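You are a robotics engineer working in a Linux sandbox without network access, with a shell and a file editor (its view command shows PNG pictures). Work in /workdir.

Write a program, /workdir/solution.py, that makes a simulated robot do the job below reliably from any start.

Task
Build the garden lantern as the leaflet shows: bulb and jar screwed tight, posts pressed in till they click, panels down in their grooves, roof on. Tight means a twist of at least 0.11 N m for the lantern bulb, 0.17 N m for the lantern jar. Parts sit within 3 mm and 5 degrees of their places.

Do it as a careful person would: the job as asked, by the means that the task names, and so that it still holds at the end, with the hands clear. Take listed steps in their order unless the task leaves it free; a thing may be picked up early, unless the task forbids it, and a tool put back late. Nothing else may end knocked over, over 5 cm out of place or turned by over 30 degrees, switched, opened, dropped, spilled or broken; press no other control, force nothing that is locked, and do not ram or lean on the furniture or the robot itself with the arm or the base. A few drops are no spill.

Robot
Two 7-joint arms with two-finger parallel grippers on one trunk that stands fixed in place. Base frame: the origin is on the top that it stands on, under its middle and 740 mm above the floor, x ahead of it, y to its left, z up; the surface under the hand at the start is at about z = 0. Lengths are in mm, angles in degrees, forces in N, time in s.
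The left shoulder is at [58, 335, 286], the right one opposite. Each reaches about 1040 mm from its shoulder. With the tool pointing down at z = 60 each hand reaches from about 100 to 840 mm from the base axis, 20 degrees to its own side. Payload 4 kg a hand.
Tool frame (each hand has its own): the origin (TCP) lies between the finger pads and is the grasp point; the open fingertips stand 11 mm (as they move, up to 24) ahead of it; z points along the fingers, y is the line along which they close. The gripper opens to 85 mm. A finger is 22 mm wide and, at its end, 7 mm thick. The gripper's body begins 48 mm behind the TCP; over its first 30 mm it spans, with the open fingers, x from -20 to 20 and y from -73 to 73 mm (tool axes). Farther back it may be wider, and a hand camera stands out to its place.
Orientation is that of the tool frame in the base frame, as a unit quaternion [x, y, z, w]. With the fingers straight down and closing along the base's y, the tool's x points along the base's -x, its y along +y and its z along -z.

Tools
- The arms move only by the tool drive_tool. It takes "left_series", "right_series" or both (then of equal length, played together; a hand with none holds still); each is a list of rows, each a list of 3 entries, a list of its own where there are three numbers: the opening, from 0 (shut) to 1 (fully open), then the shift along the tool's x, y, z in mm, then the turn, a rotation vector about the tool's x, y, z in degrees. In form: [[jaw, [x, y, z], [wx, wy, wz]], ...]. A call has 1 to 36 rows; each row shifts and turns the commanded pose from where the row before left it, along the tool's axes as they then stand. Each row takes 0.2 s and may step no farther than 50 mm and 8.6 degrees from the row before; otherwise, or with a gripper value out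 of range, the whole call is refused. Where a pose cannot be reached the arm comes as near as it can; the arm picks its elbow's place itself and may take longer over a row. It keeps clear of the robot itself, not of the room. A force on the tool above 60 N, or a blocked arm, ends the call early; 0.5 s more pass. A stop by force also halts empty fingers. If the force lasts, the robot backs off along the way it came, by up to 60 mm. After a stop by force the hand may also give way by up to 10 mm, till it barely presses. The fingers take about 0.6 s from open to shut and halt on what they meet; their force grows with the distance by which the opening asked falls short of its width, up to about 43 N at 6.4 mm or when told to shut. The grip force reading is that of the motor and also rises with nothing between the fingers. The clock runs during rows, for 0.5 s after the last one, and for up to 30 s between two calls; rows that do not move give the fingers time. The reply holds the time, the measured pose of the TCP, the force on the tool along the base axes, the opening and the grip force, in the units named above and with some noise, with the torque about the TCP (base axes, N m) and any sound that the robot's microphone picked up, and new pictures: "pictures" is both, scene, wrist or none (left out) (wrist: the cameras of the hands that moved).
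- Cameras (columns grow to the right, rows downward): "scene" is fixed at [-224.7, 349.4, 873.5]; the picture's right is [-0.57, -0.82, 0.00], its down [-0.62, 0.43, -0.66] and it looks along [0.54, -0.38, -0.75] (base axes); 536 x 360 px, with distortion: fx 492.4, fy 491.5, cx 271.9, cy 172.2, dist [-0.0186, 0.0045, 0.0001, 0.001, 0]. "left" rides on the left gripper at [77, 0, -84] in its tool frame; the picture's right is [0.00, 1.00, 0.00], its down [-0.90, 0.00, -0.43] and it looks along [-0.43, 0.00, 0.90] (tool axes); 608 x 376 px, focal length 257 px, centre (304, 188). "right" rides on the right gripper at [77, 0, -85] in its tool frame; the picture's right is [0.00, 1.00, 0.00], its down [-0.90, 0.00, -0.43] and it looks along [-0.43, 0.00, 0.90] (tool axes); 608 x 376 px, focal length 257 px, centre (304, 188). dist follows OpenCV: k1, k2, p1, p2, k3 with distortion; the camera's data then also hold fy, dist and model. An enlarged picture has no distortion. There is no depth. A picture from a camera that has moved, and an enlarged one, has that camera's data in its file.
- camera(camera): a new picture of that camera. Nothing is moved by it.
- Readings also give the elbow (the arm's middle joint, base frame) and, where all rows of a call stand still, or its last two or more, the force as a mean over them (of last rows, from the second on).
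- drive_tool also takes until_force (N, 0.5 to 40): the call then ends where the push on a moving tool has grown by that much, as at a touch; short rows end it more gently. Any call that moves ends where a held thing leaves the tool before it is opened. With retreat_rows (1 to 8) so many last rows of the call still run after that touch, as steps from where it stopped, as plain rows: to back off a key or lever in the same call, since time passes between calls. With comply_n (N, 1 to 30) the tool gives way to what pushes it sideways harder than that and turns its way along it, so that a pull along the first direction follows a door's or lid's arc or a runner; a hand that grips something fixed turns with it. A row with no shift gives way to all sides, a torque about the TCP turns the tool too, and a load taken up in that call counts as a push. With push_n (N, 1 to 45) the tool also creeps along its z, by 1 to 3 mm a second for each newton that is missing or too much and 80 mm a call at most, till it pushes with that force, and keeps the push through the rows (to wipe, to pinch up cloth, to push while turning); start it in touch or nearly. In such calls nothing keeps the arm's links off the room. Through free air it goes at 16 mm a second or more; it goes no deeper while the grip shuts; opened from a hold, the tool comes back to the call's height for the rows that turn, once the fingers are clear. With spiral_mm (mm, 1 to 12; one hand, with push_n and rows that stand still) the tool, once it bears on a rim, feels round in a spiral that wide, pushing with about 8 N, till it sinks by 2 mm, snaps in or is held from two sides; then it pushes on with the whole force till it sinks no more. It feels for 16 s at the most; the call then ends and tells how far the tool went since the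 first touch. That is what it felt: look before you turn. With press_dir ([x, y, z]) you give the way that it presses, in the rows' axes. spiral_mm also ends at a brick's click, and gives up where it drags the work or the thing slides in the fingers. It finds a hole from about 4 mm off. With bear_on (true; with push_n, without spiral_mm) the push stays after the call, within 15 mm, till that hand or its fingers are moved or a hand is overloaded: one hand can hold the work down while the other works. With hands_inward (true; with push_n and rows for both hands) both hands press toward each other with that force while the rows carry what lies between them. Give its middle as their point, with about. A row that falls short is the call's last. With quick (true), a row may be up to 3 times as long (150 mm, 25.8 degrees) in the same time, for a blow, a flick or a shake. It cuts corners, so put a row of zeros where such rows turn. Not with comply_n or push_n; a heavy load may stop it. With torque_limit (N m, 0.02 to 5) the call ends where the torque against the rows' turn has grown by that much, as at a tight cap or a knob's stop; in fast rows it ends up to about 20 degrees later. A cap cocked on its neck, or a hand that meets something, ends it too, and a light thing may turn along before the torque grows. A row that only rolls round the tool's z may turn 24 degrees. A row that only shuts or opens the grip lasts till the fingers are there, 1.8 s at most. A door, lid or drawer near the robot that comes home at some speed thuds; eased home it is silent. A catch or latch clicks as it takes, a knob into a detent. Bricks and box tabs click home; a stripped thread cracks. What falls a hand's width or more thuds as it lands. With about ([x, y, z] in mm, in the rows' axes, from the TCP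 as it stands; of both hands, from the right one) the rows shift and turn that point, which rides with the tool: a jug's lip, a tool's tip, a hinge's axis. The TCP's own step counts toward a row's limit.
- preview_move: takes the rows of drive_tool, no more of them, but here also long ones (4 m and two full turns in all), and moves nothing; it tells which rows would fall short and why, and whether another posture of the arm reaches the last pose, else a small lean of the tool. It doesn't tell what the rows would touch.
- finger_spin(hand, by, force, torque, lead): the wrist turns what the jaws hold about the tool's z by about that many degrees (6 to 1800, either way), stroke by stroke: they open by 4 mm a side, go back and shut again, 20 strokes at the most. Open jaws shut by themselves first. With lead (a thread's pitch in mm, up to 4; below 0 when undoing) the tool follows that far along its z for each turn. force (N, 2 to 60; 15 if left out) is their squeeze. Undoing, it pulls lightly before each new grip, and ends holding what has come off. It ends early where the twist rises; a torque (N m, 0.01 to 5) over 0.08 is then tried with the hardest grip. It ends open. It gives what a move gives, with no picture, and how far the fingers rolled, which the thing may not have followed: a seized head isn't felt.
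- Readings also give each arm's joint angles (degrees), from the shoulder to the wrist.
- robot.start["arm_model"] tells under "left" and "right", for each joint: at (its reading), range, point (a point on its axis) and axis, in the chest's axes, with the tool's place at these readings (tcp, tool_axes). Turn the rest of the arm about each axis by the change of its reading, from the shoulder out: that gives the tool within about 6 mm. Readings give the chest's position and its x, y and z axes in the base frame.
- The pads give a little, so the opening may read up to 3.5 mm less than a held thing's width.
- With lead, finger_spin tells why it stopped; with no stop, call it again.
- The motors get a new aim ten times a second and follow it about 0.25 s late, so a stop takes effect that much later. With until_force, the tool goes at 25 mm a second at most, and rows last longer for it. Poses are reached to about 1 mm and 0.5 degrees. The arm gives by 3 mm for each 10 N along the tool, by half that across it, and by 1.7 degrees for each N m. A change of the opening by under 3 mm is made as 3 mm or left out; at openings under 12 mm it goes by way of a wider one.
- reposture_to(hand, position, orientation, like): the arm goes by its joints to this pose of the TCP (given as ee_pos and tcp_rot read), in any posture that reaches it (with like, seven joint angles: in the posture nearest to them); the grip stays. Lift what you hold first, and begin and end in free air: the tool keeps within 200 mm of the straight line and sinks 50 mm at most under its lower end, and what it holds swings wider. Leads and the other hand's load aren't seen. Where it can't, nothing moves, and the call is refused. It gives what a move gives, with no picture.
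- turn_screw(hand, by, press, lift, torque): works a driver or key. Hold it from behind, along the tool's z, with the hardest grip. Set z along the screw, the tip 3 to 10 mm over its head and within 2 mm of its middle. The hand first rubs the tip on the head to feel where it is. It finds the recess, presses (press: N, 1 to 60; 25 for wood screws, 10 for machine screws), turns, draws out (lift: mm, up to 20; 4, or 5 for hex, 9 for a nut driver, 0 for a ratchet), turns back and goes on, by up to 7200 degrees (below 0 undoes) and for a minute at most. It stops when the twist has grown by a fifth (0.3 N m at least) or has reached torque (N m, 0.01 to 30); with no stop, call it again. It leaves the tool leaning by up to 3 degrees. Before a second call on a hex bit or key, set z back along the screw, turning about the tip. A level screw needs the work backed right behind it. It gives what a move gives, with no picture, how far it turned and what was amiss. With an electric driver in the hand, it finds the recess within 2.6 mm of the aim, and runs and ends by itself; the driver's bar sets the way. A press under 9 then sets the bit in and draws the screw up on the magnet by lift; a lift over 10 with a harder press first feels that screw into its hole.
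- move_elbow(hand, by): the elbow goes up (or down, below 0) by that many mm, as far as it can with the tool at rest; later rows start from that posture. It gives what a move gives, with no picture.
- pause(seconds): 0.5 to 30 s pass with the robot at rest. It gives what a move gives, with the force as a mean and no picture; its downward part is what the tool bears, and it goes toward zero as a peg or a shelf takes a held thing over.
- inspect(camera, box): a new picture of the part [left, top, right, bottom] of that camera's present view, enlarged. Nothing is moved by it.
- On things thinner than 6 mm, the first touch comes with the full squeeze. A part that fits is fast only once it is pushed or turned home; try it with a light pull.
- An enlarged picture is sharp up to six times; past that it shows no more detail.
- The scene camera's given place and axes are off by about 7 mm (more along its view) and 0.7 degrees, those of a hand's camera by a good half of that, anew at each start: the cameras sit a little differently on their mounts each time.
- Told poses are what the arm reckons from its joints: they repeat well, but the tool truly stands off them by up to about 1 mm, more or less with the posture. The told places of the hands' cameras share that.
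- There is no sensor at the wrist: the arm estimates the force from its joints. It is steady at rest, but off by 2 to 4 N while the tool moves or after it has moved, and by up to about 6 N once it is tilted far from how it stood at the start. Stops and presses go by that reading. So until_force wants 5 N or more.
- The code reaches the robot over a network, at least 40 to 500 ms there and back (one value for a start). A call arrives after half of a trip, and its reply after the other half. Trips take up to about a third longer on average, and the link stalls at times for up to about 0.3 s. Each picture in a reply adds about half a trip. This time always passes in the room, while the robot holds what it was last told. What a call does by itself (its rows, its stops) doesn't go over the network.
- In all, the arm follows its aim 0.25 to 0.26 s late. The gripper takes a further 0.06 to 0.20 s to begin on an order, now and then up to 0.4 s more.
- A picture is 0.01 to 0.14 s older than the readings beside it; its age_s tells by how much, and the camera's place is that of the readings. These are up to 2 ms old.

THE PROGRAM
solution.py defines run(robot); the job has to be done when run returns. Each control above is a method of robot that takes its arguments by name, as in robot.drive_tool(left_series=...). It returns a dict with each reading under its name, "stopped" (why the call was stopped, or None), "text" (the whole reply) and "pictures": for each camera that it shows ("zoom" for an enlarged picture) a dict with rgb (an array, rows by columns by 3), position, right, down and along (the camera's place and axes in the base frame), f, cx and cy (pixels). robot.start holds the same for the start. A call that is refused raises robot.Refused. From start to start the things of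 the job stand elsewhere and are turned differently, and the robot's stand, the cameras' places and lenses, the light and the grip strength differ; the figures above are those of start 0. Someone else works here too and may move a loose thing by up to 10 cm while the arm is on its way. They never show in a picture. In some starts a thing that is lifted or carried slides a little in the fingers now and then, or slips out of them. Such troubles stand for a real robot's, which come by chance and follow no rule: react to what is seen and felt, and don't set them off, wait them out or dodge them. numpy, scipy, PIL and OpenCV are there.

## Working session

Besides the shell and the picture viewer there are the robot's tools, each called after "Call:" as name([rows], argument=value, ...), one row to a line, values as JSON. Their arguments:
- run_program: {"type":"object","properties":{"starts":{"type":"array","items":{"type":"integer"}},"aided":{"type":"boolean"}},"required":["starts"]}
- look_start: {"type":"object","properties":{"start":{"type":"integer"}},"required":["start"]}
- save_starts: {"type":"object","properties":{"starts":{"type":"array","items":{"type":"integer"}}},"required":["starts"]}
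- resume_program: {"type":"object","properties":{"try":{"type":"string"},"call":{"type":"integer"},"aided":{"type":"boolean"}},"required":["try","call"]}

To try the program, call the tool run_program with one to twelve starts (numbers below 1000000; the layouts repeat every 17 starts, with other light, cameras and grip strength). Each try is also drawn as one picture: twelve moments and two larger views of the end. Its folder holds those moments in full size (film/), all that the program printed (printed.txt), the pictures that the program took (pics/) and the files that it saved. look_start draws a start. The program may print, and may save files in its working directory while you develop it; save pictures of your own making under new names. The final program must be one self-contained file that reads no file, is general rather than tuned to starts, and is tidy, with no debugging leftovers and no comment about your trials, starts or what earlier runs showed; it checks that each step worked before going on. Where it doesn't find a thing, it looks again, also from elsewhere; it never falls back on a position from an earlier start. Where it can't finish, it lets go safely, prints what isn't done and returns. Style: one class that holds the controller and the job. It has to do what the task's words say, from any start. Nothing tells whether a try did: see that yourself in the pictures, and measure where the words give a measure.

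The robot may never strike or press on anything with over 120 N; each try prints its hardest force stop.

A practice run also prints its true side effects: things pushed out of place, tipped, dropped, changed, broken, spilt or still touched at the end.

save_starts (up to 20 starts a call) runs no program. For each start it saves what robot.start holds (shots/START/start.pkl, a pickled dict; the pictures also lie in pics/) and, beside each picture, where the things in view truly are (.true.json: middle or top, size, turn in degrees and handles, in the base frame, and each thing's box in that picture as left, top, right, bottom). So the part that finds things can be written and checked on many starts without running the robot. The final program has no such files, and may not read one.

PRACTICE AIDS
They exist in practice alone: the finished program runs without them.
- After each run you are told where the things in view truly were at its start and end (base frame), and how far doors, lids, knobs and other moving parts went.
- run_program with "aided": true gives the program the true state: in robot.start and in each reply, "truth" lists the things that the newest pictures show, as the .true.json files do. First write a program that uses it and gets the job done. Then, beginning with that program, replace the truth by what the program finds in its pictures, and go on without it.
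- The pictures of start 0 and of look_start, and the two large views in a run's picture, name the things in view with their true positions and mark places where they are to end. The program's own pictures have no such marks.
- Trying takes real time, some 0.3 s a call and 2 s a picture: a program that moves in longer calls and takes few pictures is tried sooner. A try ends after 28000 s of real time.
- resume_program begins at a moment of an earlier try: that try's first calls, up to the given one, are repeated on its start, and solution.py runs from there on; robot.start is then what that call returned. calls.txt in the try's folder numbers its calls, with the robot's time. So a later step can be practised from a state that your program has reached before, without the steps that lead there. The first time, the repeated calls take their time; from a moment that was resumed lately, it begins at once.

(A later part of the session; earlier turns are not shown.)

```bash
cd /workdir && cat src/c_arm.py
```

```text
class LanternBuilder:
    def __init__(self, robot):
        self.robot = robot
        self.start = robot.start
        self.now = dict(robot.start)
        self.opening = {hand: FULL_OPEN for hand in HANDS}
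        self.held = {hand: None for hand in HANDS}
        self.mount = {hand: CAMERA for hand in HANDS}
        self.offset = {hand: np.zeros(3) for hand in HANDS}  # from a hand's told places to the common ones
        self.aim = {hand: self.pose(hand) for hand in HANDS}
        self.shapes = dict(SHAPES)  # the plinth's shape grows by each part that is built in
        self.things = []
        self.plinth = None
        self.done = 0  # steps
        self.survey = []
        self.clicks = 0
        self.random = np.random.default_rng(0)

    # ---------------------------------------------------------------- readings

    def call(self, control, **arguments):
        reply = getattr(self.robot, control)(**arguments)
        self.now.update(reply)
        self.clicks += any(sound in reply["text"].partition("heard:")[2] for sound in ("snap", "click"))
        if 'heard' in reply['text'] or reply['stopped'] and 'as was asked' not in reply['stopped']: brief(self, arguments.get('hand', 'left' if 'left_series' in arguments else 'right'), '  !' + control)  #DBG
        for hand, thing in self.held.items():
            if thing and self.width(hand) < thing.width / 2:
                self.held[hand] = None
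                self.forget(thing)
                raise RuntimeError(f"the {thing.kind} has left the {hand} hand")
        return reply

    def pose(self, hand):
        pose = shift(*self.offset[hand] + self.now[hand + "_ee_pos"])
        pose[:3, :3] = Rotation.from_quat(self.now[hand + "_tcp_rot"]).as_matrix()
        return pose

    def joints(self, hand):
        return np.array(self.now[hand + "_joint angles"], float)

    def width(self, hand):
        return float(self.now[hand + "_grip_width"])

    def force(self, hand):
        return np.array(self.now[hand + "_contact_force"], float)

    # ---------------------------------------------------------------- arm model

    def forward(self, hand, postures):
        """Tool poses, joint places and joint axes for a batch of postures."""
        model = self.start["arm_model"][hand]
        chest = shift(*self.offset[hand] + self.start["chest position"])
        chain = np.tile(chest, (len(postures), 1, 1))
        angles = np.radians(postures - model["at"])
        points, axes = [], []
        for point, axis, angle in zip(np.array(model["point"]), unit(np.array(model["axis"])), angles.T):
            points.append(chain[:, :3, :3] @ point + chain[:, :3, 3])
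            axes.append(chain[:, :3, :3] @ axis)
            twist = np.zeros((4, 4))
            twist[:3, :3] = np.cross(np.eye(3), axis)
            twist[:3, 3] = -twist[:3, :3] @ point
            angle = angle[:, None, None]
            chain = chain @ (np.eye(4) + np.sin(angle) * twist + (1 - np.cos(angle)) * (twist @ twist))
        tool = frame(model["tcp"], model["tool_axes"][2], model["tool_axes"][0])
        return chain @ tool, np.stack(points, 1), np.stack(axes, 1)

    def step_toward(self, hand, postures, goal, damping=1e-5):
        """One least-motion step toward a tool pose, as the controller takes it, and the error before it."""
        tool, points, axes = self.forward(hand, postures)
        jacobian = np.concatenate([np.cross(axes, tool[:, None, :3, 3] - points) / 1000, axes], 2)
        error = np.hstack([(goal[:3, 3] - tool[:, :3, 3]) / 1000,
                           np.radians(rotvec(goal[:3, :3] @ tool[:, :3, :3].transpose(0, 2, 1)))])
        square = jacobian.transpose(0, 2, 1) @ jacobian + damping * np.eye(6)
        change = np.degrees(jacobian @ np.linalg.solve(square, error[..., None]))[..., 0]
        change /= np.maximum(1, np.abs(change).max(1, keepdims=True) / 30)
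        return postures + change, np.linalg.norm(error, axis=1)

    def limits(self, hand):
        return np.array(self.start["arm_model"][hand]["range"], float).T

    def postures_for(self, hand, goal, count=120):
        """Postures that put the tool at a pose."""
        low, high = self.limits(hand)
        postures = self.random.uniform(low + 20, high - 20, (count, 7))
        postures[:, 1] *= 0.6
        postures[:count // 3] = self.joints(hand) + self.random.normal(0, 25, (count // 3, 7))
        for damping in [1e-2] * 12 + [1e-4] * 12:
            postures, error = self.step_toward(hand, postures, goal, damping)
            postures = np.clip((postures + 180) % 360 - 180, low + 4, high - 4)
        return postures[error < 1e-3]

    def follow(self, hand, postures, poses):
        """How postures go on along straight moves through poses: the tracks and their room to the joint ends."""
        low, high = self.limits(hand)
        track, room = [postures], np.full(len(postures), np.inf)
        for a, b in zip(poses, poses[1:]):
            for pose in between(a, b, 20, 6):
                for _ in range(2):
                    postures, error = self.step_toward(hand, postures, pose)
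                room[(error > 0.015) | (np.abs(postures - track[-1]).max(1) > 16)] = -1
                track.append(postures)
        track = np.array(track)
        return track, np.minimum(room, np.minimum(track - low, high - track).min((0, 2)))

    # ---------------------------------------------------------------- clearance

    @staticmethod
    def fingertip(width):
        """How far the fingertips stand ahead of the TCP at an opening."""
        return np.sqrt(57.15 ** 2 - (width / 2 - 5) ** 2) - 32.7

    def hand_balls(self, width):
        """The hand as balls (x, y, z, radius) in the tool frame."""
        half, tip = width / 2, self.fingertip(width)
        outer = np.linspace([half + 23, tip - 53], [57 + width / 10, -65 - width * 0.29], 5)
        inner = np.linspace([half + 8, tip - 49], [13, -80], 5)
        finger = np.vstack([grid([-7.5, 0, 7.5], [half + 3.5], tip - np.array([3, 10, 18, 26, 34]), [4]),
                            grid([-3, 3], [half + 9], tip - np.array([10, 19, 28, 37]), [5]),
                            [[x, y, z, 8] for x in (-10, 10) for y, z in np.vstack([outer, inner])],
                            [[0, 12, -65, 17], [0, 26, -84, 18], [56, 28, -151, 21]]])
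        body = [[0, 0, -125, 43], [0, 0, -160, 42], [0, 0, -195, 41], [-42, 0, -95, 19], [-42, 0, -112, 19],
                [81, 0, -99, 20], [55, 0, -116, 12], [56, 0, -151, 21]]
        return np.vstack([finger, finger * [1, -1, 1, 1], body])

    def load_balls(self, hand):
        thing = self.held[hand]
        if thing is None:
            return np.zeros((0, 4))
        balls = self.shapes[thing.kind].balls
        return np.column_stack([apply(thing.in_hand, balls[:, :3]), balls[:, 3]])

    @staticmethod
    def arm_balls(tool, points):
        """Centres of balls of 50 mm radius along column (4), upper arm (7), forearm (6) and wrist (2)."""
        foot = points[:, 0] * [1, 1, 0]
        flange = tool[:, :3, 3] - 230 * tool[:, :3, 2]
        corners = [foot, points[:, 1], points[:, 3], points[:, 5], flange]
        return np.concatenate([np.linspace(a, b, count + 1, axis=1)[:, 1:]
                               for a, b, count in zip(corners, corners[1:], (4, 7, 6, 2))], 1)

    def distance(self, points, skip=(), table=True):
        """Distance from points to the nearest thing that stands in the room."""
        nearest = points[..., 2].copy() if table else np.full(points.shape[:-1], np.inf)
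        for thing in self.things:
            if any(thing is other for other in (*skip, *self.held.values())):
                continue
            form = self.shapes[thing.kind]
            local = apply(inverse(thing.pose), points)
            near = ((local > form.low - 120) & (local < form.high + 120)).all(-1)
            for piece in form.solids:
                depth = (local[near] @ piece.planes[:, :3].T + piece.planes[:, 3]).max(1)
                nearest[near] = np.minimum(nearest[near], depth)
        return nearest

    def hand_clearance(self, poses, balls, skip=(), table=True):
        poses = np.asarray(poses)
        centres = balls[:, :3] @ poses[:, :3, :3].transpose(0, 2, 1) + poses[:, None, :3, 3]
        return (self.distance(centres, skip, table) - balls[:, 3]).min(1)

    def clearance(self, hand, postures, with_hand=True):
        """Room round an arm: to the things, to the other arm and to itself."""
        def apart(a, a_radii, b, b_radii):
            square = (a ** 2).sum(-1)[..., None] + (b ** 2).sum(-1)[..., None, :] - 2 * a @ np.swapaxes(b, -1, -2)
            return (np.sqrt(np.abs(square)) - np.reshape(a_radii, (-1, 1)) - b_radii).min((1, 2))

        other = OTHER[hand]
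        tool, points, _ = self.forward(other, self.joints(other)[None])
        theirs = np.vstack([self.hand_balls(self.width(other)), self.load_balls(other)])
        centres = np.vstack([self.arm_balls(tool, points)[0], apply(tool[0], theirs[:, :3])])
        radii = np.r_[np.full(19, 65.0), theirs[:, 3]]
        tool, points, _ = self.forward(hand, postures)
        arm = self.arm_balls(tool, points)
        mine = np.vstack([self.hand_balls(self.width(hand)), self.load_balls(hand)])
        placed = mine[:, :3] @ tool[:, :3, :3].transpose(0, 2, 1) + tool[:, None, :3, 3]
        room = [self.distance(arm[:, 4:]).min(1) - 50, apart(arm[:, 4:], 50, centres, radii),
                apart(placed, mine[:, 3], arm[:, :10], 55)]
        if with_hand:
            room += [self.hand_clearance(tool, mine), apart(placed, mine[:, 3], centres, radii)]
        return np.min(room, 0)

    # ---------------------------------------------------------------- moves

    def rate_postures(self, hand, postures, poses):
        """The cost of beginning straight moves through poses in each posture; infinite where they fail."""
        track, room = self.follow(hand, postures, poses)
        cost = np.full(len(postures), np.inf)
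        usable = np.flatnonzero(room > 3)
        if len(usable):
            track = track[np.unique(np.linspace(0, len(track) - 1, 5).astype(int))][:, usable]
            free = self.clearance(hand, track.reshape(-1, 7), with_hand=False).reshape(len(track), -1).min(0)
            elbow = self.forward(hand, track[-1])[1][:, 3]
            cost[usable] = (np.where(free > 12, 0, np.inf) + 2 * np.maximum(0, 60 - free)
                            + 6 * np.maximum(0, 20 - room[usable])
                            + 0.4 * np.maximum(0, 300 - SIDE[hand] * elbow[:, 1])
                            + 0.4 * np.maximum(0, 500 - elbow[:, 2]))
        return cost

    def choose_postures(self, hand, poses):
        """Postures for poses[0] from which straight moves lead through the others, best first, with their costs."""
        postures = self.postures_for(hand, poses[0])
        if not len(postures):
            return postures, np.zeros(0)
        cost = self.rate_postures(hand, postures, poses) + 0.3 * np.linalg.norm(postures - self.joints(hand), axis=1)
        order = np.argsort(cost)[:np.isfinite(cost).sum()]
        return postures[order], cost[order]

    def route(self, hand, goal):
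        """Corners of a clear way in joint space to a posture, or None."""
        start = self.joints(hand)
        ends = self.clearance(hand, np.array([start, goal])) - 3

        def clear(a, b):
            way = np.linspace(a, b, int(np.abs(b - a).max() / 3) + 2)
            need = np.minimum(ends[0] + 0.3 * np.abs(way - start).max(1), ends[1] + 0.3 * np.abs(way - goal).max(1))
            need = np.minimum(need, 35)
            return all((self.clearance(hand, way[part]) >= need[part]).all() for part in (np.s_[::5], np.s_[:]))

        if clear(start, goal):
            return [goal]
        low, high = self.limits(hand)
        spread = np.linspace(8, 60, 300)[:, None] * self.random.normal(size=(300, 7))
        vias = np.clip(start + (goal - start) * self.random.uniform(0, 1, (300, 1)) + spread, low + 8, high - 8)
        for via in vias[self.clearance(hand, vias) > 50][:80]:
            if clear(start, via) and clear(via, goal):
                return [via, goal]
        return None

    def travel(self, hand, *poses):
        """Goes through free air to poses[0], in a posture fit for straight moves through the rest, if it can."""
        postures, costs = self.choose_postures(hand, poses)
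        track, room = self.follow(hand, self.joints(hand)[None], [self.pose(hand), poses[0]])
        if room[0] > 3 and self.rate_postures(hand, track[-1], poses)[0] < min(costs, default=1e3) + 40:
            free = self.clearance(hand, track[:, 0])
            if free.min() >= min(25, free[0] - 2, free[-1] - 2):
                self.line(hand, poses[0])
                if gap(self.pose(hand), poses[0])[0] < 5:
                    return True
        for goal in postures[:6]:
            corners = self.route(hand, goal)
            if corners and all(self.swing(hand, corner) for corner in corners):
                return not self.line(hand, poses[0])
        return False

    def swing(self, hand, goal):
        """Moves by the joints to a posture; tells whether it got there."""
        start = self.joints(hand)
        way = np.linspace(start, goal, int(np.abs(goal - start).max() / 50) + 2)[1:]
        for posture, pose in zip(way, self.forward(hand, way)[0]):
            try:
                self.call("reposture_to", hand=hand, position=(pose[:3, 3] - self.offset[hand]).tolist(),
                          orientation=Rotation.from_matrix(pose[:3, :3]).as_quat().tolist(), like=posture.tolist())
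            except self.robot.Refused:
                return False
            self.aim[hand] = pose
            if self.now["stopped"] or np.abs(self.joints(hand) - posture).max() > 25:
                self.aim[hand] = self.pose(hand)
                return False
        return True

    def rows(self, hand, poses, step, angle):
        rows, last = [], self.aim[hand]
        for goal in poses:
            for pose in between(last, goal, step, angle):
                change = inverse(last) @ pose
                rows.append([self.opening[hand] / FULL_OPEN, change[:3, 3].tolist(), rotvec(change).tolist()])
                last = pose
        return rows

    def line(self, hand, *poses, step=35.0, angle=7.0, rest=2, **options):
        """Straight moves through poses, then rows at rest; returns why the move was stopped, or None."""
        rows = self.rows(hand, poses + poses[-1:] * rest, step, angle)
        for first in range(0, len(rows), 36):
            self.call("drive_tool", **{hand + "_series": rows[first:first + 36]}, **options)
            if self.now["stopped"]:
                break
        far, turned = gap(self.pose(hand), poses[-1])
        on_course = not self.now["stopped"] and not {"push_n", "comply_n"} & set(options) and far < 15 and turned < 4
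        self.aim[hand] = poses[-1] if on_course else self.pose(hand)
        return self.now["stopped"]

    def settle(self, hand, pose):
        """Moves gently to a pose near by and makes up for what the arm falls short."""
        for _ in range(2):
            self.line(hand, pose, step=8, angle=3)
            self.aim[hand] = self.pose(hand)

    def rise(self, hand, height, **options):
        return self.line(hand, shift(z=height) @ self.aim[hand], **options)

    def push_down(self, hand, force, **options):
        self.line(hand, self.aim[hand], rest=12, push_n=force, press_dir=(-self.aim[hand][2, :3]).tolist(), **options)

    def grip(self, hand, opening):
        self.opening[hand] = float(np.clip(opening, 0, FULL_OPEN))
        self.line(hand, self.aim[hand], rest=1)
        return self.width(hand)
```

```bash
cd /workdir && cat src/g_grasp.py src/h_job.py src/z_run.py
```

```text
    # ---------------------------------------------------------------- taking a part

    @staticmethod
    def is_upright(thing):
        return thing.pose[2, 2] > 0.85

    def spread_of(self, thing):
        return np.array(RESTS[thing.kind][0 if self.is_upright(thing) != (thing.kind == "jar") else -1].spread, float)

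    def top_grips(self, thing):
        """Costs and tool poses, in the part's frame, that hold it from its top."""
        grip = GRIPS[thing.kind]
        return [(8 * abs(rake), shift(z=SHAPES[thing.kind].high[2] - grip.depth / 2) @ turn(Z, roll) @ DOWN
                 @ turn(Y, rake) @ shift(z=grip.depth / 2 - self.fingertip(grip.width)))
                for rake in ((0,) if thing.kind in ("bulb", "jar") else (0, 14, -14)) for roll in range(0, 360, grip.roll)]

    def side_grips(self, thing):
        """Costs and tool poses, in the part's frame, that take it as it lies."""
        grip = GRIPS[thing.kind]
        down = -thing.pose[2, :3] * [1, 1, 0]
        if len(grip.leans) == 1:
            down = max((X, -X, Y, -Y), key=lambda axis: axis @ down)
        return [(2 * abs(lean) + abs(rake) + 10 * number + 6 * short,
                 turn(Z, lean) @ frame(Z * along, down, Z * way) @ turn(Y, rake)
                 @ shift(z=grip.past - short - self.fingertip(grip.across)))
                for number, along in enumerate(grip.along) for lean in grip.leans for way in (1, -1)
                for rake in ((0, 20, -20) if grip.past > 10 else (0,)) for short in ((0, 4) if grip.past > 10 else (0,))]

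    def grasp_options(self, thing):
        """Ways to take a part: (cost, [pose before it, grasp, lifted], grasp in the part's frame, opening, width)."""
        grip, options = GRIPS[thing.kind], []
        upright = self.is_upright(thing)
        width = grip.width if upright else grip.across
        for cost, grasp in self.top_grips(thing) if upright else self.side_grips(thing):
            pose = thing.pose @ grasp
            back = 22 + (grip.depth if upright else grip.past + min(width / 2, 26))
            poses = [pose @ shift(z=-back), pose, shift(z=60) @ pose]
            way = between(poses[0], pose, 12, 5) + between(pose, poses[2], 20, 5)
            best = None
            for spare in (16, 7):
                opening = min(width + spare, FULL_OPEN)
                room = min(self.hand_clearance(way, self.hand_balls(opening), [thing]).min(),
                           self.hand_clearance([pose], self.hand_balls(width), [thing])[0])
                total = cost + 25 * max(0, 3 - room) + 2 * (16 - spare)
                if room > -1.5 and (best is None or total < best[0]):
                    best = total, poses, grasp, opening, width
            options += [best] if best else []
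        return options

    def measure(self, thing, views, spread):
        """Measures a loose part where it was last seen."""
        fit = self.fit_any_way(thing, thing.pose, views, spread)
        print('measure', thing.kind, P(fit.pose), round(fit.score, 2), 'moved', np.round(gap(fit.pose, thing.pose), 1), 'v', views[0].n)  #DBG
        if fit.score < 0.5:
            raise RuntimeError(f"the {thing.kind} is not where it was")
        return fit.pose

    def pick(self, hand, thing):
        """Takes a loose part and lifts it."""
        self.watch(OTHER[hand])
        self.locate_plinth(OTHER[hand])
        spread = self.spread_of(thing)
        views = [self.view_from(hand, thing, range(0, 360, 45), [slant], margin=25) for slant in (40, 5)]
        thing.pose = self.measure(thing, views, spread * 1.5)
        cost, poses, _, opening, width = self.travel_to_best(hand, self.grasp_options(thing))
        if gap(thing.pose, self.measure(thing, [self.picture_of(hand, thing)], spread / 2))[0] > 5:
            raise RuntimeError(f"the {thing.kind} has moved")
        self.grip(hand, opening)
        self.settle(hand, poses[0] @ shift(z=10))
        self.line(hand, poses[1], step=4, until_force=10)
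        short = gap(self.pose(hand), poses[1])[0]
        thing.width = 0 if short > 6 else self.grip(hand, 0)
        print('pick', hand, 'cost', int(cost), 'short', short.round(1), 'width', thing.width, self.joints(hand), self.now['clock'])  #DBG
        if abs(thing.width - width) > min(3, width / 2):
            self.grip(hand, opening)
            self.line(hand, poses[0], step=10)
            raise RuntimeError(f"the {thing.kind} was not gripped")
        thing.in_hand = inverse(self.pose(hand)) @ thing.pose
        self.held[hand] = thing
        self.line(hand, poses[2], step=8)

    def measure_held(self, hand):
        """Measures with both cameras how a part sits in a hand; the pads leave it free only in their plane."""
        thing = self.held[hand]
        thing.in_hand = frame(thing.in_hand[:3, 3] * [1, 0, 1], thing.in_hand[:3, 2] * [1, 0, 1], thing.in_hand[:3, 0])
        pads = inverse(thing.in_hand) @ frame(Z * 10, thing.in_hand[:3, 2], np.cross(Y, thing.in_hand[:3, 2]))
        views = [self.picture_of(each, thing, margin=18) for each in HANDS]
        fits = [self.fit(thing, self.place_of(thing), views, [play, 0.2, play, 0.15, play, 2], pads) for play in (2, 6)]
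        fit = fits[fits[1].score > fits[0].score + 0.03]
        change = inverse(self.place_of(thing) @ pads) @ fit.pose @ pads  #DBG
        print('held', thing.kind, 'change', change[:3, 3].round(1), rotvec(change).round(1), [round(f.score, 2) for f in fits], 'v', views[0].n)  #DBG
        if fit.score < 0.45:
            raise RuntimeError(f"the {thing.kind} is not seen clearly in the {hand} hand")
        thing.in_hand = inverse(self.pose(hand)) @ fit.pose

    def hand_over(self, giver):
        """Passes a part that was picked up lying to the other hand, which takes it from its top."""
        thing, taker = self.held[giver], OTHER[giver]
        grip, away = GRIPS[thing.kind], thing.in_hand[2, :3] * [1, 1, 0]
        balls, options = np.vstack([self.hand_balls(self.width(giver)), self.load_balls(giver)]), []
        for z, slope, swing in grid((230, 280, 330), (25, 35), (20, 30)):
            top = (turn(Z, SIDE[giver] * swing) @ turn(X, SIDE[giver] * (90 - slope)))[:3, 2]
            pose = frame([330, SIDE[giver] * 60, z], top, -Z) @ inverse(thing.in_hand @ frame(0 * Z, Z, away))
            if self.hand_clearance([pose], balls)[0] > 50:
                options.append((z / 3, [pose]))
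        self.travel_to_best(giver, options)
        self.grip(taker, FULL_OPEN)
        grasps = [frame(self.top_grips(thing)[0][1][:3, 3], -Z, np.cross(away, Z * way)) for way in (1, -1)]
        options = [(0, [self.place_of(thing) @ grasp @ shift(z=z) for z in (-grip.depth - 45, 0)], grasp) for grasp in grasps]
        grasp = self.travel_to_best(taker, options, make_room=False)[2]
        self.measure_held(giver)
        goal = self.place_of(thing) @ grasp
        self.grip(taker, grip.width + 16)
        self.settle(taker, goal @ shift(z=-grip.depth - 10))
        self.line(taker, goal, step=4, until_force=10)
        if gap(self.pose(taker), goal)[0] > 6 or abs(self.grip(taker, 0) - grip.width) > min(3, grip.width / 2):
            self.grip(taker, grip.width + 16)
            self.line(taker, goal @ shift(z=-grip.depth - 45), step=15)
            raise RuntimeError(f"the {taker} hand did not get the {thing.kind}")
        print('taken', self.width(taker), self.force(taker), self.force(giver), self.now['clock'])  #DBG
        thing.in_hand, thing.width = inverse(self.pose(taker)) @ self.place_of(thing), self.width(taker)
        self.held[giver], self.held[taker] = None, thing
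        self.grip(giver, grip.across + 20)
        self.line(giver, self.aim[giver] @ shift(z=-70), step=15)

    # ---------------------------------------------------------------- building a part in

    def hover(self, hand, seat):
        """Brings a held part over its seat and measures both; returns the tool pose that puts it there."""
        thing, options = self.held[hand], []
        fitting = FITTINGS[thing.kind]

        def tool_at(yaw, height=0.0):
            return shift(z=height) @ self.plinth.pose @ seat @ turn(Z, yaw) @ inverse(thing.in_hand)

        self.watch(OTHER[hand])
        self.locate_plinth(OTHER[hand])
        for yaw, swivel in grid(range(0, 360, fitting.step), (0, 45, -45, 80, -80)):
            shown = tool_at(yaw + swivel, fitting.hover)
            edge_on = (unit(self.pose(OTHER[hand])[:2, 2]) @ unit(shown[:2, 0])) ** 2
            if edge_on < 0.6:
                poses = [shift(z=25) @ shown, shown, tool_at(yaw, fitting.hover), tool_at(yaw), tool_at(yaw, 60)]
                options.append((300 * edge_on + abs(swivel), poses, yaw))
        _, poses, yaw = self.travel_to_best(hand, options, make_room=False)
        self.line(hand, poses[1], step=5, until_force=10)
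        self.measure_held(hand)
        self.locate_plinth(*HANDS)
        self.line(hand, tool_at(yaw, fitting.hover), step=8, angle=5)
        return tool_at(yaw)

    def insert(self, hand, seat):
        """Lowers a held part into its seat till it comes to rest, and lets go of it."""
        thing = self.held[hand]
        fitting, tool = FITTINGS[thing.kind], self.hover(hand, seat)

        def lower():
            self.line(hand, shift(z=fitting.rest - 6 + tool[2, 3] - self.aim[hand][2, 3]) @ self.aim[hand],
                      step=2, until_force=7)
            print('lowered', (self.pose(hand)[:3, 3] - tool[:3, 3]).round(1), self.now['clock'])  #DBG
            return self.pose(hand)[2, 3] - tool[2, 3] < min(fitting.rest + 5, (fitting.rest + fitting.entry) / 2)

        if not self.line(hand, shift(z=fitting.entry + 6) @ tool, step=5, until_force=8):
            self.settle(hand, shift(z=fitting.entry + 4) @ tool)
            tru(self, OTHER[hand], thing.kind, self.plinth.pose @ seat)  #DBG
            is_down = lower()
            if not is_down:
                self.push_down(hand, 10, spiral_mm=4)
                is_down = lower()
            if is_down:
                if fitting.twist:
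                    axis = shift(*self.place_of(thing)[:3, 3])
                    arc = [axis @ turn(Z, -angle) @ inverse(axis) @ self.aim[hand] for angle in range(5, 91, 5)]
                    self.line(hand, *arc, push_n=5, torque_limit=fitting.twist)
                    print('engaged', (self.pose(hand)[:3, 3] - tool[:3, 3]).round(1), self.force(hand))  #DBG
                self.let_go(hand)
                return
        self.line(hand, shift(z=fitting.hover) @ tool, step=8)
        raise RuntimeError(f"the {thing.kind} does not go in")

    def let_go(self, hand):
        thing, self.held[hand] = self.held[hand], None
        self.forget(thing)
        self.grip(hand, thing.width + 10)
        self.rise(hand, GRIPS[thing.kind].depth + 30, step=10)

    def reach_down(self, hand, point, height):
        """Brings an upright hand to a height over a point; returns its pose at that point."""
        poses = [frame(point, -Z, self.aim[hand][:3, 0]) @ turn(Z, roll) for roll in range(0, 360, 90)]
        return self.travel_to_best(hand, [(0, [shift(z=height) @ pose, pose]) for pose in poses])[1][1]

    def screw(self, hand, kind, seat):
        """Runs a part down its thread, then tightens it under a push that keeps the plinth from turning along."""
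        grip, fitting = GRIPS[kind], FITTINGS[kind]
        height = SHAPES[kind].high[2] - grip.depth + self.fingertip(grip.width) + fitting.rest
        pose = self.reach_down(hand, apply(self.plinth.pose @ seat, Z * height), grip.depth + 20)
        self.grip(hand, grip.width + 14)
        self.line(hand, pose, step=4, until_force=10)
        for _ in range(4):
            self.call("finger_spin", hand=hand, by=900, force=20, torque=0.1, lead=3)
            self.aim[hand], self.opening[hand] = self.pose(hand), self.width(hand)
            for _ in range(4):
                if abs(self.grip(hand, 0) - grip.width) > 3:
                    self.grip(hand, grip.width + 14)
                    raise RuntimeError(f"the {kind} is not felt in its place")
                before = self.pose(hand)
                stop = self.line(hand, *[self.aim[hand]] * 5, self.aim[hand] @ turn(Z, 15), angle=0.5, rest=0,
                                 push_n=20, torque_limit=fitting.twist)
                turned = gap(before, self.pose(hand))[1]
                print('tighten', kind, round(turned, 1), self.now[hand + '_torque'], bool(stop))  #DBG
                self.grip(hand, grip.width + 14)
                if stop and "torque" in stop and turned < 4:
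                    self.rise(hand, grip.depth + 30, step=10)
                    return
        raise RuntimeError(f"the {kind} does not get tight")

    def press(self, hand, kind, seat, start=30):
        """Presses on a part's top with shut fingers; returns how far it then stands above its seat."""
        top = apply(self.plinth.pose @ seat, Z * (SHAPES[kind].high[2] + self.fingertip(0)))
        pose = self.reach_down(hand, top, start)
        self.grip(hand, 0)
        if self.line(hand, shift(z=-6) @ pose, step=2, until_force=6):
            is_low = self.pose(hand)[2, 3] < top[2] + FITTINGS[kind].rest + 4
            self.push_down(hand, FITTINGS[kind].push if is_low else 6)
        height = self.pose(hand)[2, 3] - top[2]
        print('pressed', kind, height.round(1), self.force(hand), 'clicks', self.clicks, self.now['clock'])  #DBG
        self.rise(hand, 60, step=15)
        return height

    # ---------------------------------------------------------------- the job

    def holder(self):
        return next((hand for hand in HANDS if self.held[hand]), None)

    def look_again(self):
        """Finds all things anew; tells whether this step's part is neither loose nor in a hand."""
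        self.scan()
        self.find_plinth(*range(self.done, self.done + (1 if self.holder() else 2)))
        loose = [kind for kind, _ in STEPS[self.done + bool(self.holder()):]]
        self.find_parts({kind: loose.count(kind) for kind in COUNTS})
        return not self.holder() and len(self.all_of(loose[0])) < loose.count(loose[0])

    def fetch(self, kind, attempt):
        """Gets a part into a hand, held from its top, and returns that hand. Attempts vary the part and the hand."""
        if not self.holder():
            parts = self.all_of(kind)
            if not parts:
                raise RuntimeError(f"no {kind} is seen")
            thing = parts[attempt % len(parts)]
            nearer = "left" if thing.pose[1, 3] > 0 else "right"
            self.pick(OTHER[nearer] if attempt % 3 == 2 else nearer, thing)
        if self.held[self.holder()].in_hand[2, 2] > -0.7:
            self.hand_over(self.holder())
        return self.holder()

    def add_part(self, attempt):
        """Does the next step, from whatever state an earlier attempt has left."""
        kind, seat = STEPS[self.done]
        hand, is_seated = HANDS[attempt % 2], False
        if attempt and not (self.holder() and attempt % 2) and self.look_again():
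            self.watch(OTHER[hand])
            is_seated = -3 < self.press(hand, kind, seat, FITTINGS[kind].hover) < FITTINGS[kind].rest + 3
        if not is_seated:
            self.shapes["plinth"] = lantern(self.done)
            hand = self.fetch(kind, attempt)
            self.insert(hand, seat)
        self.shapes["plinth"] = lantern(self.done + 1)
        self.locate_plinth(*HANDS)
        if FITTINGS[kind].twist:
            self.screw(hand, kind, seat)
        if abs(self.press(hand, kind, seat)) > 2.5:
            raise RuntimeError(f"the {kind} is not felt at its height")
        if kind == "post" and not self.clicks:
            raise RuntimeError("the post has not clicked")
        self.done, self.clicks = self.done + 1, 0
        print('DONE', kind, self.now['clock']); checkpoint(self)  #DBG

    def persist(self, action, attempts):
        """Tries an action till it works; after each failure the hands go up clear of things."""
        for attempt in range(attempts):
            try:
                action(attempt)
                return True
            except (RuntimeError, self.robot.Refused) as trouble:
                print(f"At {self.now['clock']:.0f} s: {trouble}.")
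                self.back_off()
        return False

    def back_off(self):
        for hand in HANDS:
            self.aim[hand] = self.pose(hand)
            with suppress(RuntimeError):
                self.rise(hand, max(0, 230 - self.aim[hand][2, 3]), step=5, until_force=25)

    def put_down(self, hand):
        """Sets a held part on a free spot of the table."""
        spots = grid(np.arange(250, 520, 30), SIDE[hand] * np.arange(-100, 500, 30), [10])
        spot = spots[self.distance(spots, table=False).argmax()]
        self.line(hand, self.reach_down(hand, spot, 280), step=4, until_force=7)
        self.let_go(hand)

    def build(self):
        is_going = self.persist(lambda attempt: self.look_round(), 4)
        checkpoint(self)  #DBG
        while is_going and self.done < len(STEPS):
            is_going = self.persist(self.add_part, 7)
        if self.holder():
            self.persist(lambda attempt: self.put_down(self.holder()), 1)
        for hand in HANDS:
            self.persist(lambda attempt: self.park(hand), 2)
        undone = ", ".join(kind for kind, _ in STEPS[self.done:])
        print(f"Not done: {undone}." if undone else "The lantern is built.")


def run(robot):
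    LanternBuilder(robot).build()
```

```bash
cd /workdir && cat src/d_vision.py src/e_find.py
```

```text
    # ---------------------------------------------------------------- pictures

    def picture(self, hand, box):
        """An enlarged picture of a box of a hand's camera, with all that is needed to measure in it."""
        shot = self.robot.inspect(camera=hand, box=[int(round(edge)) for edge in box])["pictures"]["zoom"]
        tool = frame(self.now[hand + "_ee_pos"], shot["along"], shot["right"])
        tool[:3, :3] = tool[:3, :3] @ CAMERA[:3, :3].T
        robot = []
        for each in HANDS:
            arm = self.arm_balls(*self.forward(each, self.joints(each)[None])[:2])[0, :4 if each == hand else None]
            balls = self.hand_balls(self.width(each))
            robot += [np.c_[arm, np.full(len(arm), 50)], np.c_[apply(self.pose(each), balls[:, :3]), balls[:, 3] + 2]]
        return Record(hand=hand, tool=tool, f=shot["f"], centre=np.array([shot["cx"], shot["cy"]]) - 0.5,
                      rgb=cv2.GaussianBlur(shot["rgb"].astype(np.float32), (0, 0), 0.7), robot=np.vstack(robot))

    def picture_of(self, hand, thing, margin=12):
        """An enlarged picture that just holds a thing and a margin in mm round it."""
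        local = apply(inverse(self.pose(hand) @ self.mount[hand]) @ self.place_of(thing), self.shapes[thing.kind].points)
        lens = self.start["pictures"][hand]
        scale = lens["f"] / np.maximum(local[:, 2:], 30)
        size = np.array(lens["rgb"].shape[1::-1])
        pixels = local[:, :2] * scale + [lens["cx"], lens["cy"]]
        low, high = np.clip([(pixels - margin * scale).min(0), (pixels + margin * scale).max(0)], 0, size)
        half = size / 2 * np.clip(((high - low) / size).max(), 1 / 6, 0.9)
        middle = np.clip((low + high) / 2, half, size - half)
        return self.picture(hand, [*middle - half, *middle + half])

    def eye(self, view):
        return shift(*self.offset[view.hand]) @ view.tool @ self.mount[view.hand]

    def project(self, view, points):
        local = apply(inverse(self.eye(view)), points)
        return local[..., :2] / np.maximum(local[..., 2:], 1) * view.f + view.centre

    @staticmethod
    def sample(image, pixels, outside=np.nan):
        pixels = np.clip(pixels, -5, 5000).astype(np.float32)
        return cv2.remap(image, pixels[..., 0], pixels[..., 1], cv2.INTER_LINEAR, borderValue=[outside] * 4)

    @staticmethod
    def viewpoint(target, far, bearing, slant):
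        """The tool pose whose camera looks at target, clear of the fingers, toward bearing and slant from plumb."""
        pose = turn(Z, bearing) @ turn(Y, 10 - slant) @ DOWN
        camera = pose @ CAMERA
        return shift(*target - camera[:3, :3] @ unit(np.array([0, -0.27, 1])) * far - camera[:3, 3]) @ pose

    # ---------------------------------------------------------------- fitting shapes to edges

    def outline(self, thing, pose, view):
        """Points on the edges that a thing would show: in its own frame, as pixels, their normals and tones."""
        form, origin = self.shapes[thing.kind], self.eye(view)[:3, 3]
        loops = [(polygon, tone, -1) for polygon, tone in form.marks]
        for number, piece in enumerate(form.solids):
            if piece.tone is not None:
                corners = self.project(view, apply(pose, piece.points)).astype(np.float32)
                loops.append((piece.points[cv2.convexHull(corners, returnPoints=False)[:, 0]], piece.tone, number))
        found = []
        for polygon, tone, number in loops:
            corners = self.project(view, apply(pose, polygon))
            sides = np.roll(corners, -1, 0) - corners
            ends = np.r_[0, np.cumsum(np.linalg.norm(sides, axis=1) + 1e-6)]
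            count = int(np.clip(2.5 * np.sqrt(ends[-1]), 8, 200))
            at = np.interp((np.arange(count) + 0.5) / count * ends[-1], ends, np.arange(len(ends)))
            side = at.astype(int)
            points = polygon[side] + (np.roll(polygon, -1, 0) - polygon)[side] * (at - side)[:, None]
            sense = np.sign(cv2.contourArea(corners.astype(np.float32), oriented=True))
            found.append(np.c_[points, unit(sides[side, ::-1]) * [sense, -sense], np.tile([*tone, number], (count, 1))])
        found = np.vstack(found)
        pixels = self.project(view, apply(pose, found[:, :3]))
        keep = ((pixels > 4) & (pixels < np.array(view.rgb.shape[1::-1]) - 5)).all(1)
        found, pixels = found[keep], pixels[keep]
        keep = ~self.hidden(thing, pose, view, apply(pose, found[:, :3]) - origin, found[:, 8])
        return found[keep, :3], pixels[keep], found[keep, 3:5], found[keep, 5:8]

    def hidden(self, thing, pose, view, rays, owners):
        """Which rays to a thing's edges are blocked, or go on into something that looks the same."""
        origin = self.eye(view)[:3, 3]
        is_dark = self.shapes[thing.kind].solids[0].tone == DARK
        balls = view.robot[:, :3] - origin
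        along = unit(rays) @ balls.T
        lengths = np.linalg.norm(rays, axis=1, keepdims=True)
        blocked = ((along > 45) & (along < lengths + 150 * is_dark)
                   & ((balls ** 2).sum(1) - along ** 2 < view.robot[:, 3] ** 2)).any(1)
        for other in [thing] + [each for each in self.things if each is not thing and each.kind != "unseen"]:
            back = inverse(pose if other is thing else self.place_of(other))
            start, ways = apply(back, origin), rays @ back[:3, :3].T
            for number, piece in enumerate(self.shapes[other.kind].solids):
                growth = -0.3 if other is thing or other.kind in ("board", "plinth") else 1.0
                rates = ways @ piece.planes[:, :3].T + 1e-9
                times = (growth - piece.planes[:, :3] @ start - piece.planes[:, 3]) / rates
                enter = np.where(rates < 0, times, 0).max(1)
                meets = np.maximum(enter, 0) < np.where(rates > 0, times, np.inf).min(1)
                if other is thing:
                    blocked |= meets & (owners != number) & ((enter < 1) | (owners >= 0))
                else:
                    blocked |= meets & ((enter < 1) | (is_dark and piece.tone == DARK))
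        return blocked

    def place_of(self, thing):
        for hand in HANDS:
            if self.held[hand] is thing:
                return self.pose(hand) @ thing.in_hand
        return thing.pose

    def edges(self, thing, pose, view, reach, pivot):
        """The picture's strongest edges within reach (mm) across a thing's outline, and how its pose moves that."""
        points, pixels, normals, tones = self.outline(thing, pose, view)
        if len(points) < 8:
            return None
        scale = np.linalg.norm(apply(pose, points) - self.eye(view)[:3, 3], axis=1) / view.f
        span = int(max(5, reach / np.median(scale)))
        across = np.arange(-span - 1, span + 2)
        path = pixels[:, None] + across[:, None] * normals[:, None]
        profile = np.mean([self.sample(view.rgb, path + along * normals[:, None, ::-1] * [1, -1])
                           for along in (-2, -1, 0, 1, 2)], 0)
        change = np.nan_to_num(profile[:, 2:] - profile[:, :-2])
        rise = np.where(tones.any(1)[:, None], (change * tones[:, None]).sum(2), np.linalg.norm(change, axis=2) / 1.5)
        before, middle, after = rise[:, :-2], rise[:, 1:-1], rise[:, 2:]
        peaks = np.where((middle > before) & (middle >= after) & (middle > 0), middle, 0)
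        places = across[2:-2] + np.clip((after - before) / np.maximum(4 * middle - 2 * before - 2 * after, 1e-6), -1, 1)
        best = np.argsort(-peaks, axis=1)[:, :6]
        peaks = np.take_along_axis(peaks, best, 1)
        moved = [self.project(view, apply(pose @ self.nudge(step, pivot), points)) for step in np.eye(6) * 0.01]
        return Record(view=view, points=points, pixels=pixels, normals=normals, scale=scale,
                      offsets=np.take_along_axis(places, best, 1) * scale[:, None],
                      strengths=0.7 * peaks ** 2 / (peaks ** 2 + 5 ** 2) + 0.3 * peaks / (peaks.max(1, keepdims=True) + 3),
                      slopes=(((np.array(moved) - pixels) * normals).sum(2) * scale / 0.01).T)

    @staticmethod
    def nudge(change, pivot=np.eye(4)):
        return pivot @ shift(*change[:3]) @ turn(change[3:6], 1) @ inverse(pivot)

    def fit(self, thing, guess, views, spread, pivot=np.eye(4)):
        """Fits a thing's pose to the edges in views.

        spread tells how far off the guess may be, along and about the axes of pivot, a pose in the thing's frame.
        The answer holds the pose, the share of the outline that lies on edges (score) and those edges.
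        """
        spread, pose = np.array(spread, float), guess
        size = np.abs(apply(inverse(pivot), self.shapes[thing.kind].points)).max(0)
        levers = np.hypot(np.roll(size, 1), np.roll(size, 2))
        reach = 2 * np.hypot(spread[:3].max(), (np.radians(spread[3:]) * levers).max()) + 2
        for stage, reach in enumerate((reach, reach / 3 + 1.5, 1.5)):
            seen = [edges for edges in (self.edges(thing, pose, view, reach, pivot) for view in views) if edges]
            if not seen:
                return Record(pose=guess, score=0.0, seen=[])
            offsets, strengths, slopes, scale = (np.concatenate([getattr(edges, name) for edges in seen])
                                                 for name in ("offsets", "strengths", "slopes", "scale"))
            drift = inverse(guess @ pivot) @ pose @ pivot
            drift = np.r_[drift[:3, 3], rotvec(drift)]
            change = np.zeros(6)
            if stage < 2:
                change = self.search(offsets, strengths, slopes, reach, spread / 3 ** stage, drift, spread)
            for blur in np.geomspace(reach / 8, reach / 20, 8):
                misses = (offsets - (slopes @ change)[:, None]) / np.hypot(blur + 0.2, scale)[:, None]
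                votes = strengths * np.exp(-misses ** 2 / 2)
                weights, targets = votes.max(1), offsets[np.arange(len(votes)), votes.argmax(1)]
                weighted = slopes.T * weights * 300 / len(weights)
                change = np.linalg.solve(weighted @ slopes + np.diag(spread ** -2), weighted @ targets - drift / spread ** 2)
            pose = pose @ self.nudge(change, pivot)
        parts = np.cumsum([len(edges.points) for edges in seen])[:-1]
        for edges, target, weight in zip(seen, np.split(targets, parts), np.split(weights, parts)):
            edges.targets, edges.weights = edges.pixels + edges.normals * (target / edges.scale)[:, None], weight
        return Record(pose=pose, score=float(weights.mean()), seen=seen)

    def search(self, offsets, strengths, slopes, reach, width, drift, spread):
        """The small change of pose that puts most of an outline on edges, by a narrowing random search."""
        bins = np.linspace(-reach, reach, 81)
        tries = self.random.normal(size=(3000, 6)) * width
        tries[0] = 0
        for blur in reach / np.array([8, 12, 18, 25]):
            table = (strengths[..., None] * np.exp(-((offsets[..., None] - bins) / (blur + 0.2)) ** 2 / 2)).max(1)
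            index = np.clip(tries @ slopes.T * (40 / reach) + 40.5, 0, 80).astype(int)
            score = table[np.arange(len(table)), index].mean(1) - 0.004 * (((tries + drift) / spread) ** 2).sum(1)
            best = tries[np.argsort(-score)[:40]]
            tries = np.vstack([best, best.repeat(25, 0) + self.random.normal(size=(1000, 6)) * width * 2 * blur / reach])
        return best[0]

    def calibrate(self, hand, fits):
        """Finds how a hand's camera sits from fits of one thing seen from several sides; returns that thing's pose."""
        seen = [edges for fit in fits for edges in fit.seen]

        def misses(change):
            self.mount[hand], pose = CAMERA @ self.nudge(change), fits[0].pose @ self.nudge(change[6:])
            return np.concatenate([((self.project(edges.view, apply(pose, edges.points)) - edges.targets)
                                    * edges.normals).sum(1) * edges.scale * edges.weights for edges in seen]
                                  + [change[:3] / 8, change[3:6] * 2, pose[2:3, 3]])

        change = least_squares(misses, np.zeros(12)).x
        change = least_squares(misses, change, loss="soft_l1", f_scale=0.2).x
        print('calib', hand, change[:6].round(2), np.abs(misses(change)).mean().round(3))  #DBG
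        if np.abs(misses(change)).mean() > 0.4:
            self.mount[hand] = CAMERA
            raise RuntimeError("the views of the plinth disagree")
        return fits[0].pose @ self.nudge(change[6:])

    # ---------------------------------------------------------------- finding things on the table

    def cover(self, view, kinds):
        """The pixels of a view that known things of these kinds take up; of a board, only its rim."""
        mask = np.zeros(view.rgb.shape[:2], np.uint8)
        for thing in self.things:
            for piece in self.shapes[thing.kind].solids if thing.kind in kinds else ():
                corners = np.clip(self.project(view, apply(self.place_of(thing), piece.points)), -2e4, 2e4)
                hull = cv2.convexHull(corners.astype(np.int32))
                cv2.polylines(mask, [hull], True, 1, 11 if thing.kind == "board" else 7)
                if thing.kind != "board":
                    cv2.fillConvexPoly(mask, hull, 1)
        depths = apply(inverse(self.eye(view)), view.robot[:, :3])[:, 2]
        for ball, depth in zip(view.robot[depths > 60], depths[depths > 60]):
            cv2.circle(mask, self.project(view, ball[:3]).astype(int).tolist(), int(ball[3] * view.f / depth), 1, -1)
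        return mask > 0

    def cue(self, view, name, wood):
        """How much each pixel looks like the named stuff, from 0 to 1, or NaN where something else is in the way."""
        def ramp(values, low, high):
            return np.clip((values - low) / (high - low), 0, 1)

        rgb = cv2.GaussianBlur(view.rgb, (0, 0), 0.6)
        tint = (rgb[..., 0] - rgb[..., 2]) / (rgb[..., 0] + rgb[..., 2] + 10) - wood
        light = rgb.mean(2) / np.median(rgb.mean(2)[np.abs(tint) <= max(0.02, np.percentile(np.abs(tint), 2))])
        neutral = ramp(tint, -0.035, -0.07)
        screens = ()
        if name == "foreign":
            cue = np.maximum(neutral, ramp(tint, 0.12, 0.16))
            screens = ("leaflet",)
        elif name == "board":
            cue = ramp(cv2.GaussianBlur(tint, (0, 0), 1.5), 0.018, 0.04)
            cue[ndimage.binary_dilation((neutral > 0.2) | (light < 0.7), iterations=3)] = np.nan
        elif name == "glass":
            grey = view.rgb.mean(2)
            detail = np.abs(grey - cv2.medianBlur(grey.astype(np.uint8), 9) - 0.5) / (grey + 30)
            cue = cv2.dilate(ramp(cv2.GaussianBlur(detail, (0, 0), 0.8), 0.008, 0.03), np.ones((3, 3)))
            screens = set(SHAPES) - {"wall", "unseen", "jar"}
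        else:
            cue = neutral * {"dark": ramp(light, 0.95, 0.8), "pale": ramp(light, 0.6, 0.85),
                             "white": ramp(light, 1.1, 1.35)}[name]
            screens = ("plinth", "leaflet", "mast", "foot", "roof") + {"dark": ("panel",), "pale": ("post",),
                                                               "white": ("panel", "post")}[name]
        cue[self.cover(view, screens)] = np.nan
        return cue.astype(np.float32)

    @staticmethod
    def template(kind, rest, yaw):
        """A resting thing's section in cells of 2 mm: weights for where its cue shows and for the band round it."""
        points = []
        for piece in SHAPES[kind].solids[:1] if kind == "bulb" else SHAPES[kind].solids:
            corners = apply(turn(Z, yaw) @ rest.pose, piece.points) - Z * rest.cut
            over, under = corners[corners[:, 2] > 0, None], corners[None, corners[:, 2] <= 0]
            points.append((over + (under - over) * over[..., 2:] / (over - under)[..., 2:]).reshape(-1, 3)[:, :2] / 2)
        half = int(np.abs(np.vstack(points)).max() + rest.band / 2 + 3)
        inside = np.zeros((2 * half + 1,) * 2, np.uint8)
        for section in filter(len, points):
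            cv2.fillConvexPoly(inside, cv2.convexHull(((section[:, ::-1] + half) * 16).astype(np.int32)), 1, shift=4)
        away = ndimage.distance_transform_edt(1 - inside) * 2
        band = (away > 2) & (away <= rest.band + 2)
        if rest.cue == "glass":
            inside = inside & ~ndimage.binary_erosion(inside, iterations=2)
        return (inside / inside.sum()).astype(np.float32), (band / band.sum()).astype(np.float32)

    def candidates(self, kind, rest, views, count):
        """Where on the table the views agree best on a thing's section: (score, pose), best first."""
        cells = grid(np.arange(0, 720, 2), np.arange(-620, 620, 2), [rest.cut]).reshape(360, 620, 3)
        layers = []
        for view in views:
            same = np.concatenate([each.rgb[::6, ::6] for each in self.survey + views if each.hand == view.hand])
            wood = np.median((same[..., 0] - same[..., 2]) / (same[..., 0] + same[..., 2] + 10))
            layers.append(self.sample(self.cue(view, rest.cue, wood), self.project(view, cells)))
        witnesses = np.isfinite(layers).sum(0)
        mean = np.nansum(layers, 0) / np.maximum(witnesses, 1)
        agreed = mean if rest.cue in ("glass", "board") else (np.fmin.reduce(layers) + mean ** 3) / 2
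        present = np.where(witnesses > 0, agreed, 0.3 if kind in ("board", "leaflet") else 0.1).astype(np.float32)
        best, yaws = np.full(present.shape, -1.0), np.zeros(present.shape)
        radius = np.abs(apply(rest.pose, SHAPES[kind].points)[:, :2]).max()
        for yaw in np.arange(0, rest.turns, np.clip(400 / radius, 3, 15)):
            if kind == "leaflet" and 30 < yaw < 330:
                continue  # it faces the robot
            inside, band = self.template(kind, rest, yaw)
            score = cv2.filter2D(present, -1, inside - band, borderType=cv2.BORDER_CONSTANT)
            yaws[score > best] = yaw
            best = np.maximum(best, score)
        peaks = np.argwhere((best == ndimage.maximum_filter(best, 17)) & (best > 0.12))
        peaks = sorted(map(tuple, peaks), key=lambda cell: -best[cell])[:count]
        return [(best[cell], shift(*cells[cell][:2]) @ turn(Z, yaws[cell]) @ rest.pose) for cell in peaks]

    def fit_any_way(self, thing, guess, views, spread):
        """Like fit; a thing that looks much the same when it is turned round is tried that way too."""
        guesses = [guess]
        if thing.kind == "plinth" and self.shapes["plinth"] is not SHAPES["plinth"]:
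            guesses += [guess @ turn(Z, yaw) for yaw in (90, 180, 270)]
        if thing.kind != "panel" and abs(guess[2, 2]) < 0.7:
            guesses.append(guess @ turn(X, 180) @ shift(z=-20 * (thing.kind == "bulb")))
        return max((self.fit(thing, each, views, spread) for each in guesses), key=lambda fit: fit.score)

    def find(self, kind, views, count=1):
        """Looks for things of a kind that are not known yet, and adds up to count of them to the known things."""
        finds = []
        for rest in RESTS[kind]:
            for score, pose in self.candidates(kind, rest, views, 3 + count + len(self.all_of(kind))):
                thing = Record(kind=kind, pose=pose)
                fit = self.fit_any_way(thing, pose, views, rest.spread)
                thing.pose, thing.belief = fit.pose, score * fit.score
                thing.dbg = (round(float(score), 2), round(fit.score, 2))  #DBG
                finds.append(thing)
        added = []
        self.dbg = finds  #DBG
        for thing in sorted(finds, key=lambda each: -each.belief):
            is_new = all(gap(thing.pose, other.pose)[0] > (150 if kind == "board" else 25) for other in self.all_of(kind))
            if is_new and thing.belief > 0.1 and len(added) < count:
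                added.append(thing)
                self.things.append(thing)
        return added

    def all_of(self, kind):
        return [thing for thing in self.things if thing.kind == kind]

    def forget(self, *things):
        self.things = [each for each in self.things if not any(each is thing for thing in things)]
```

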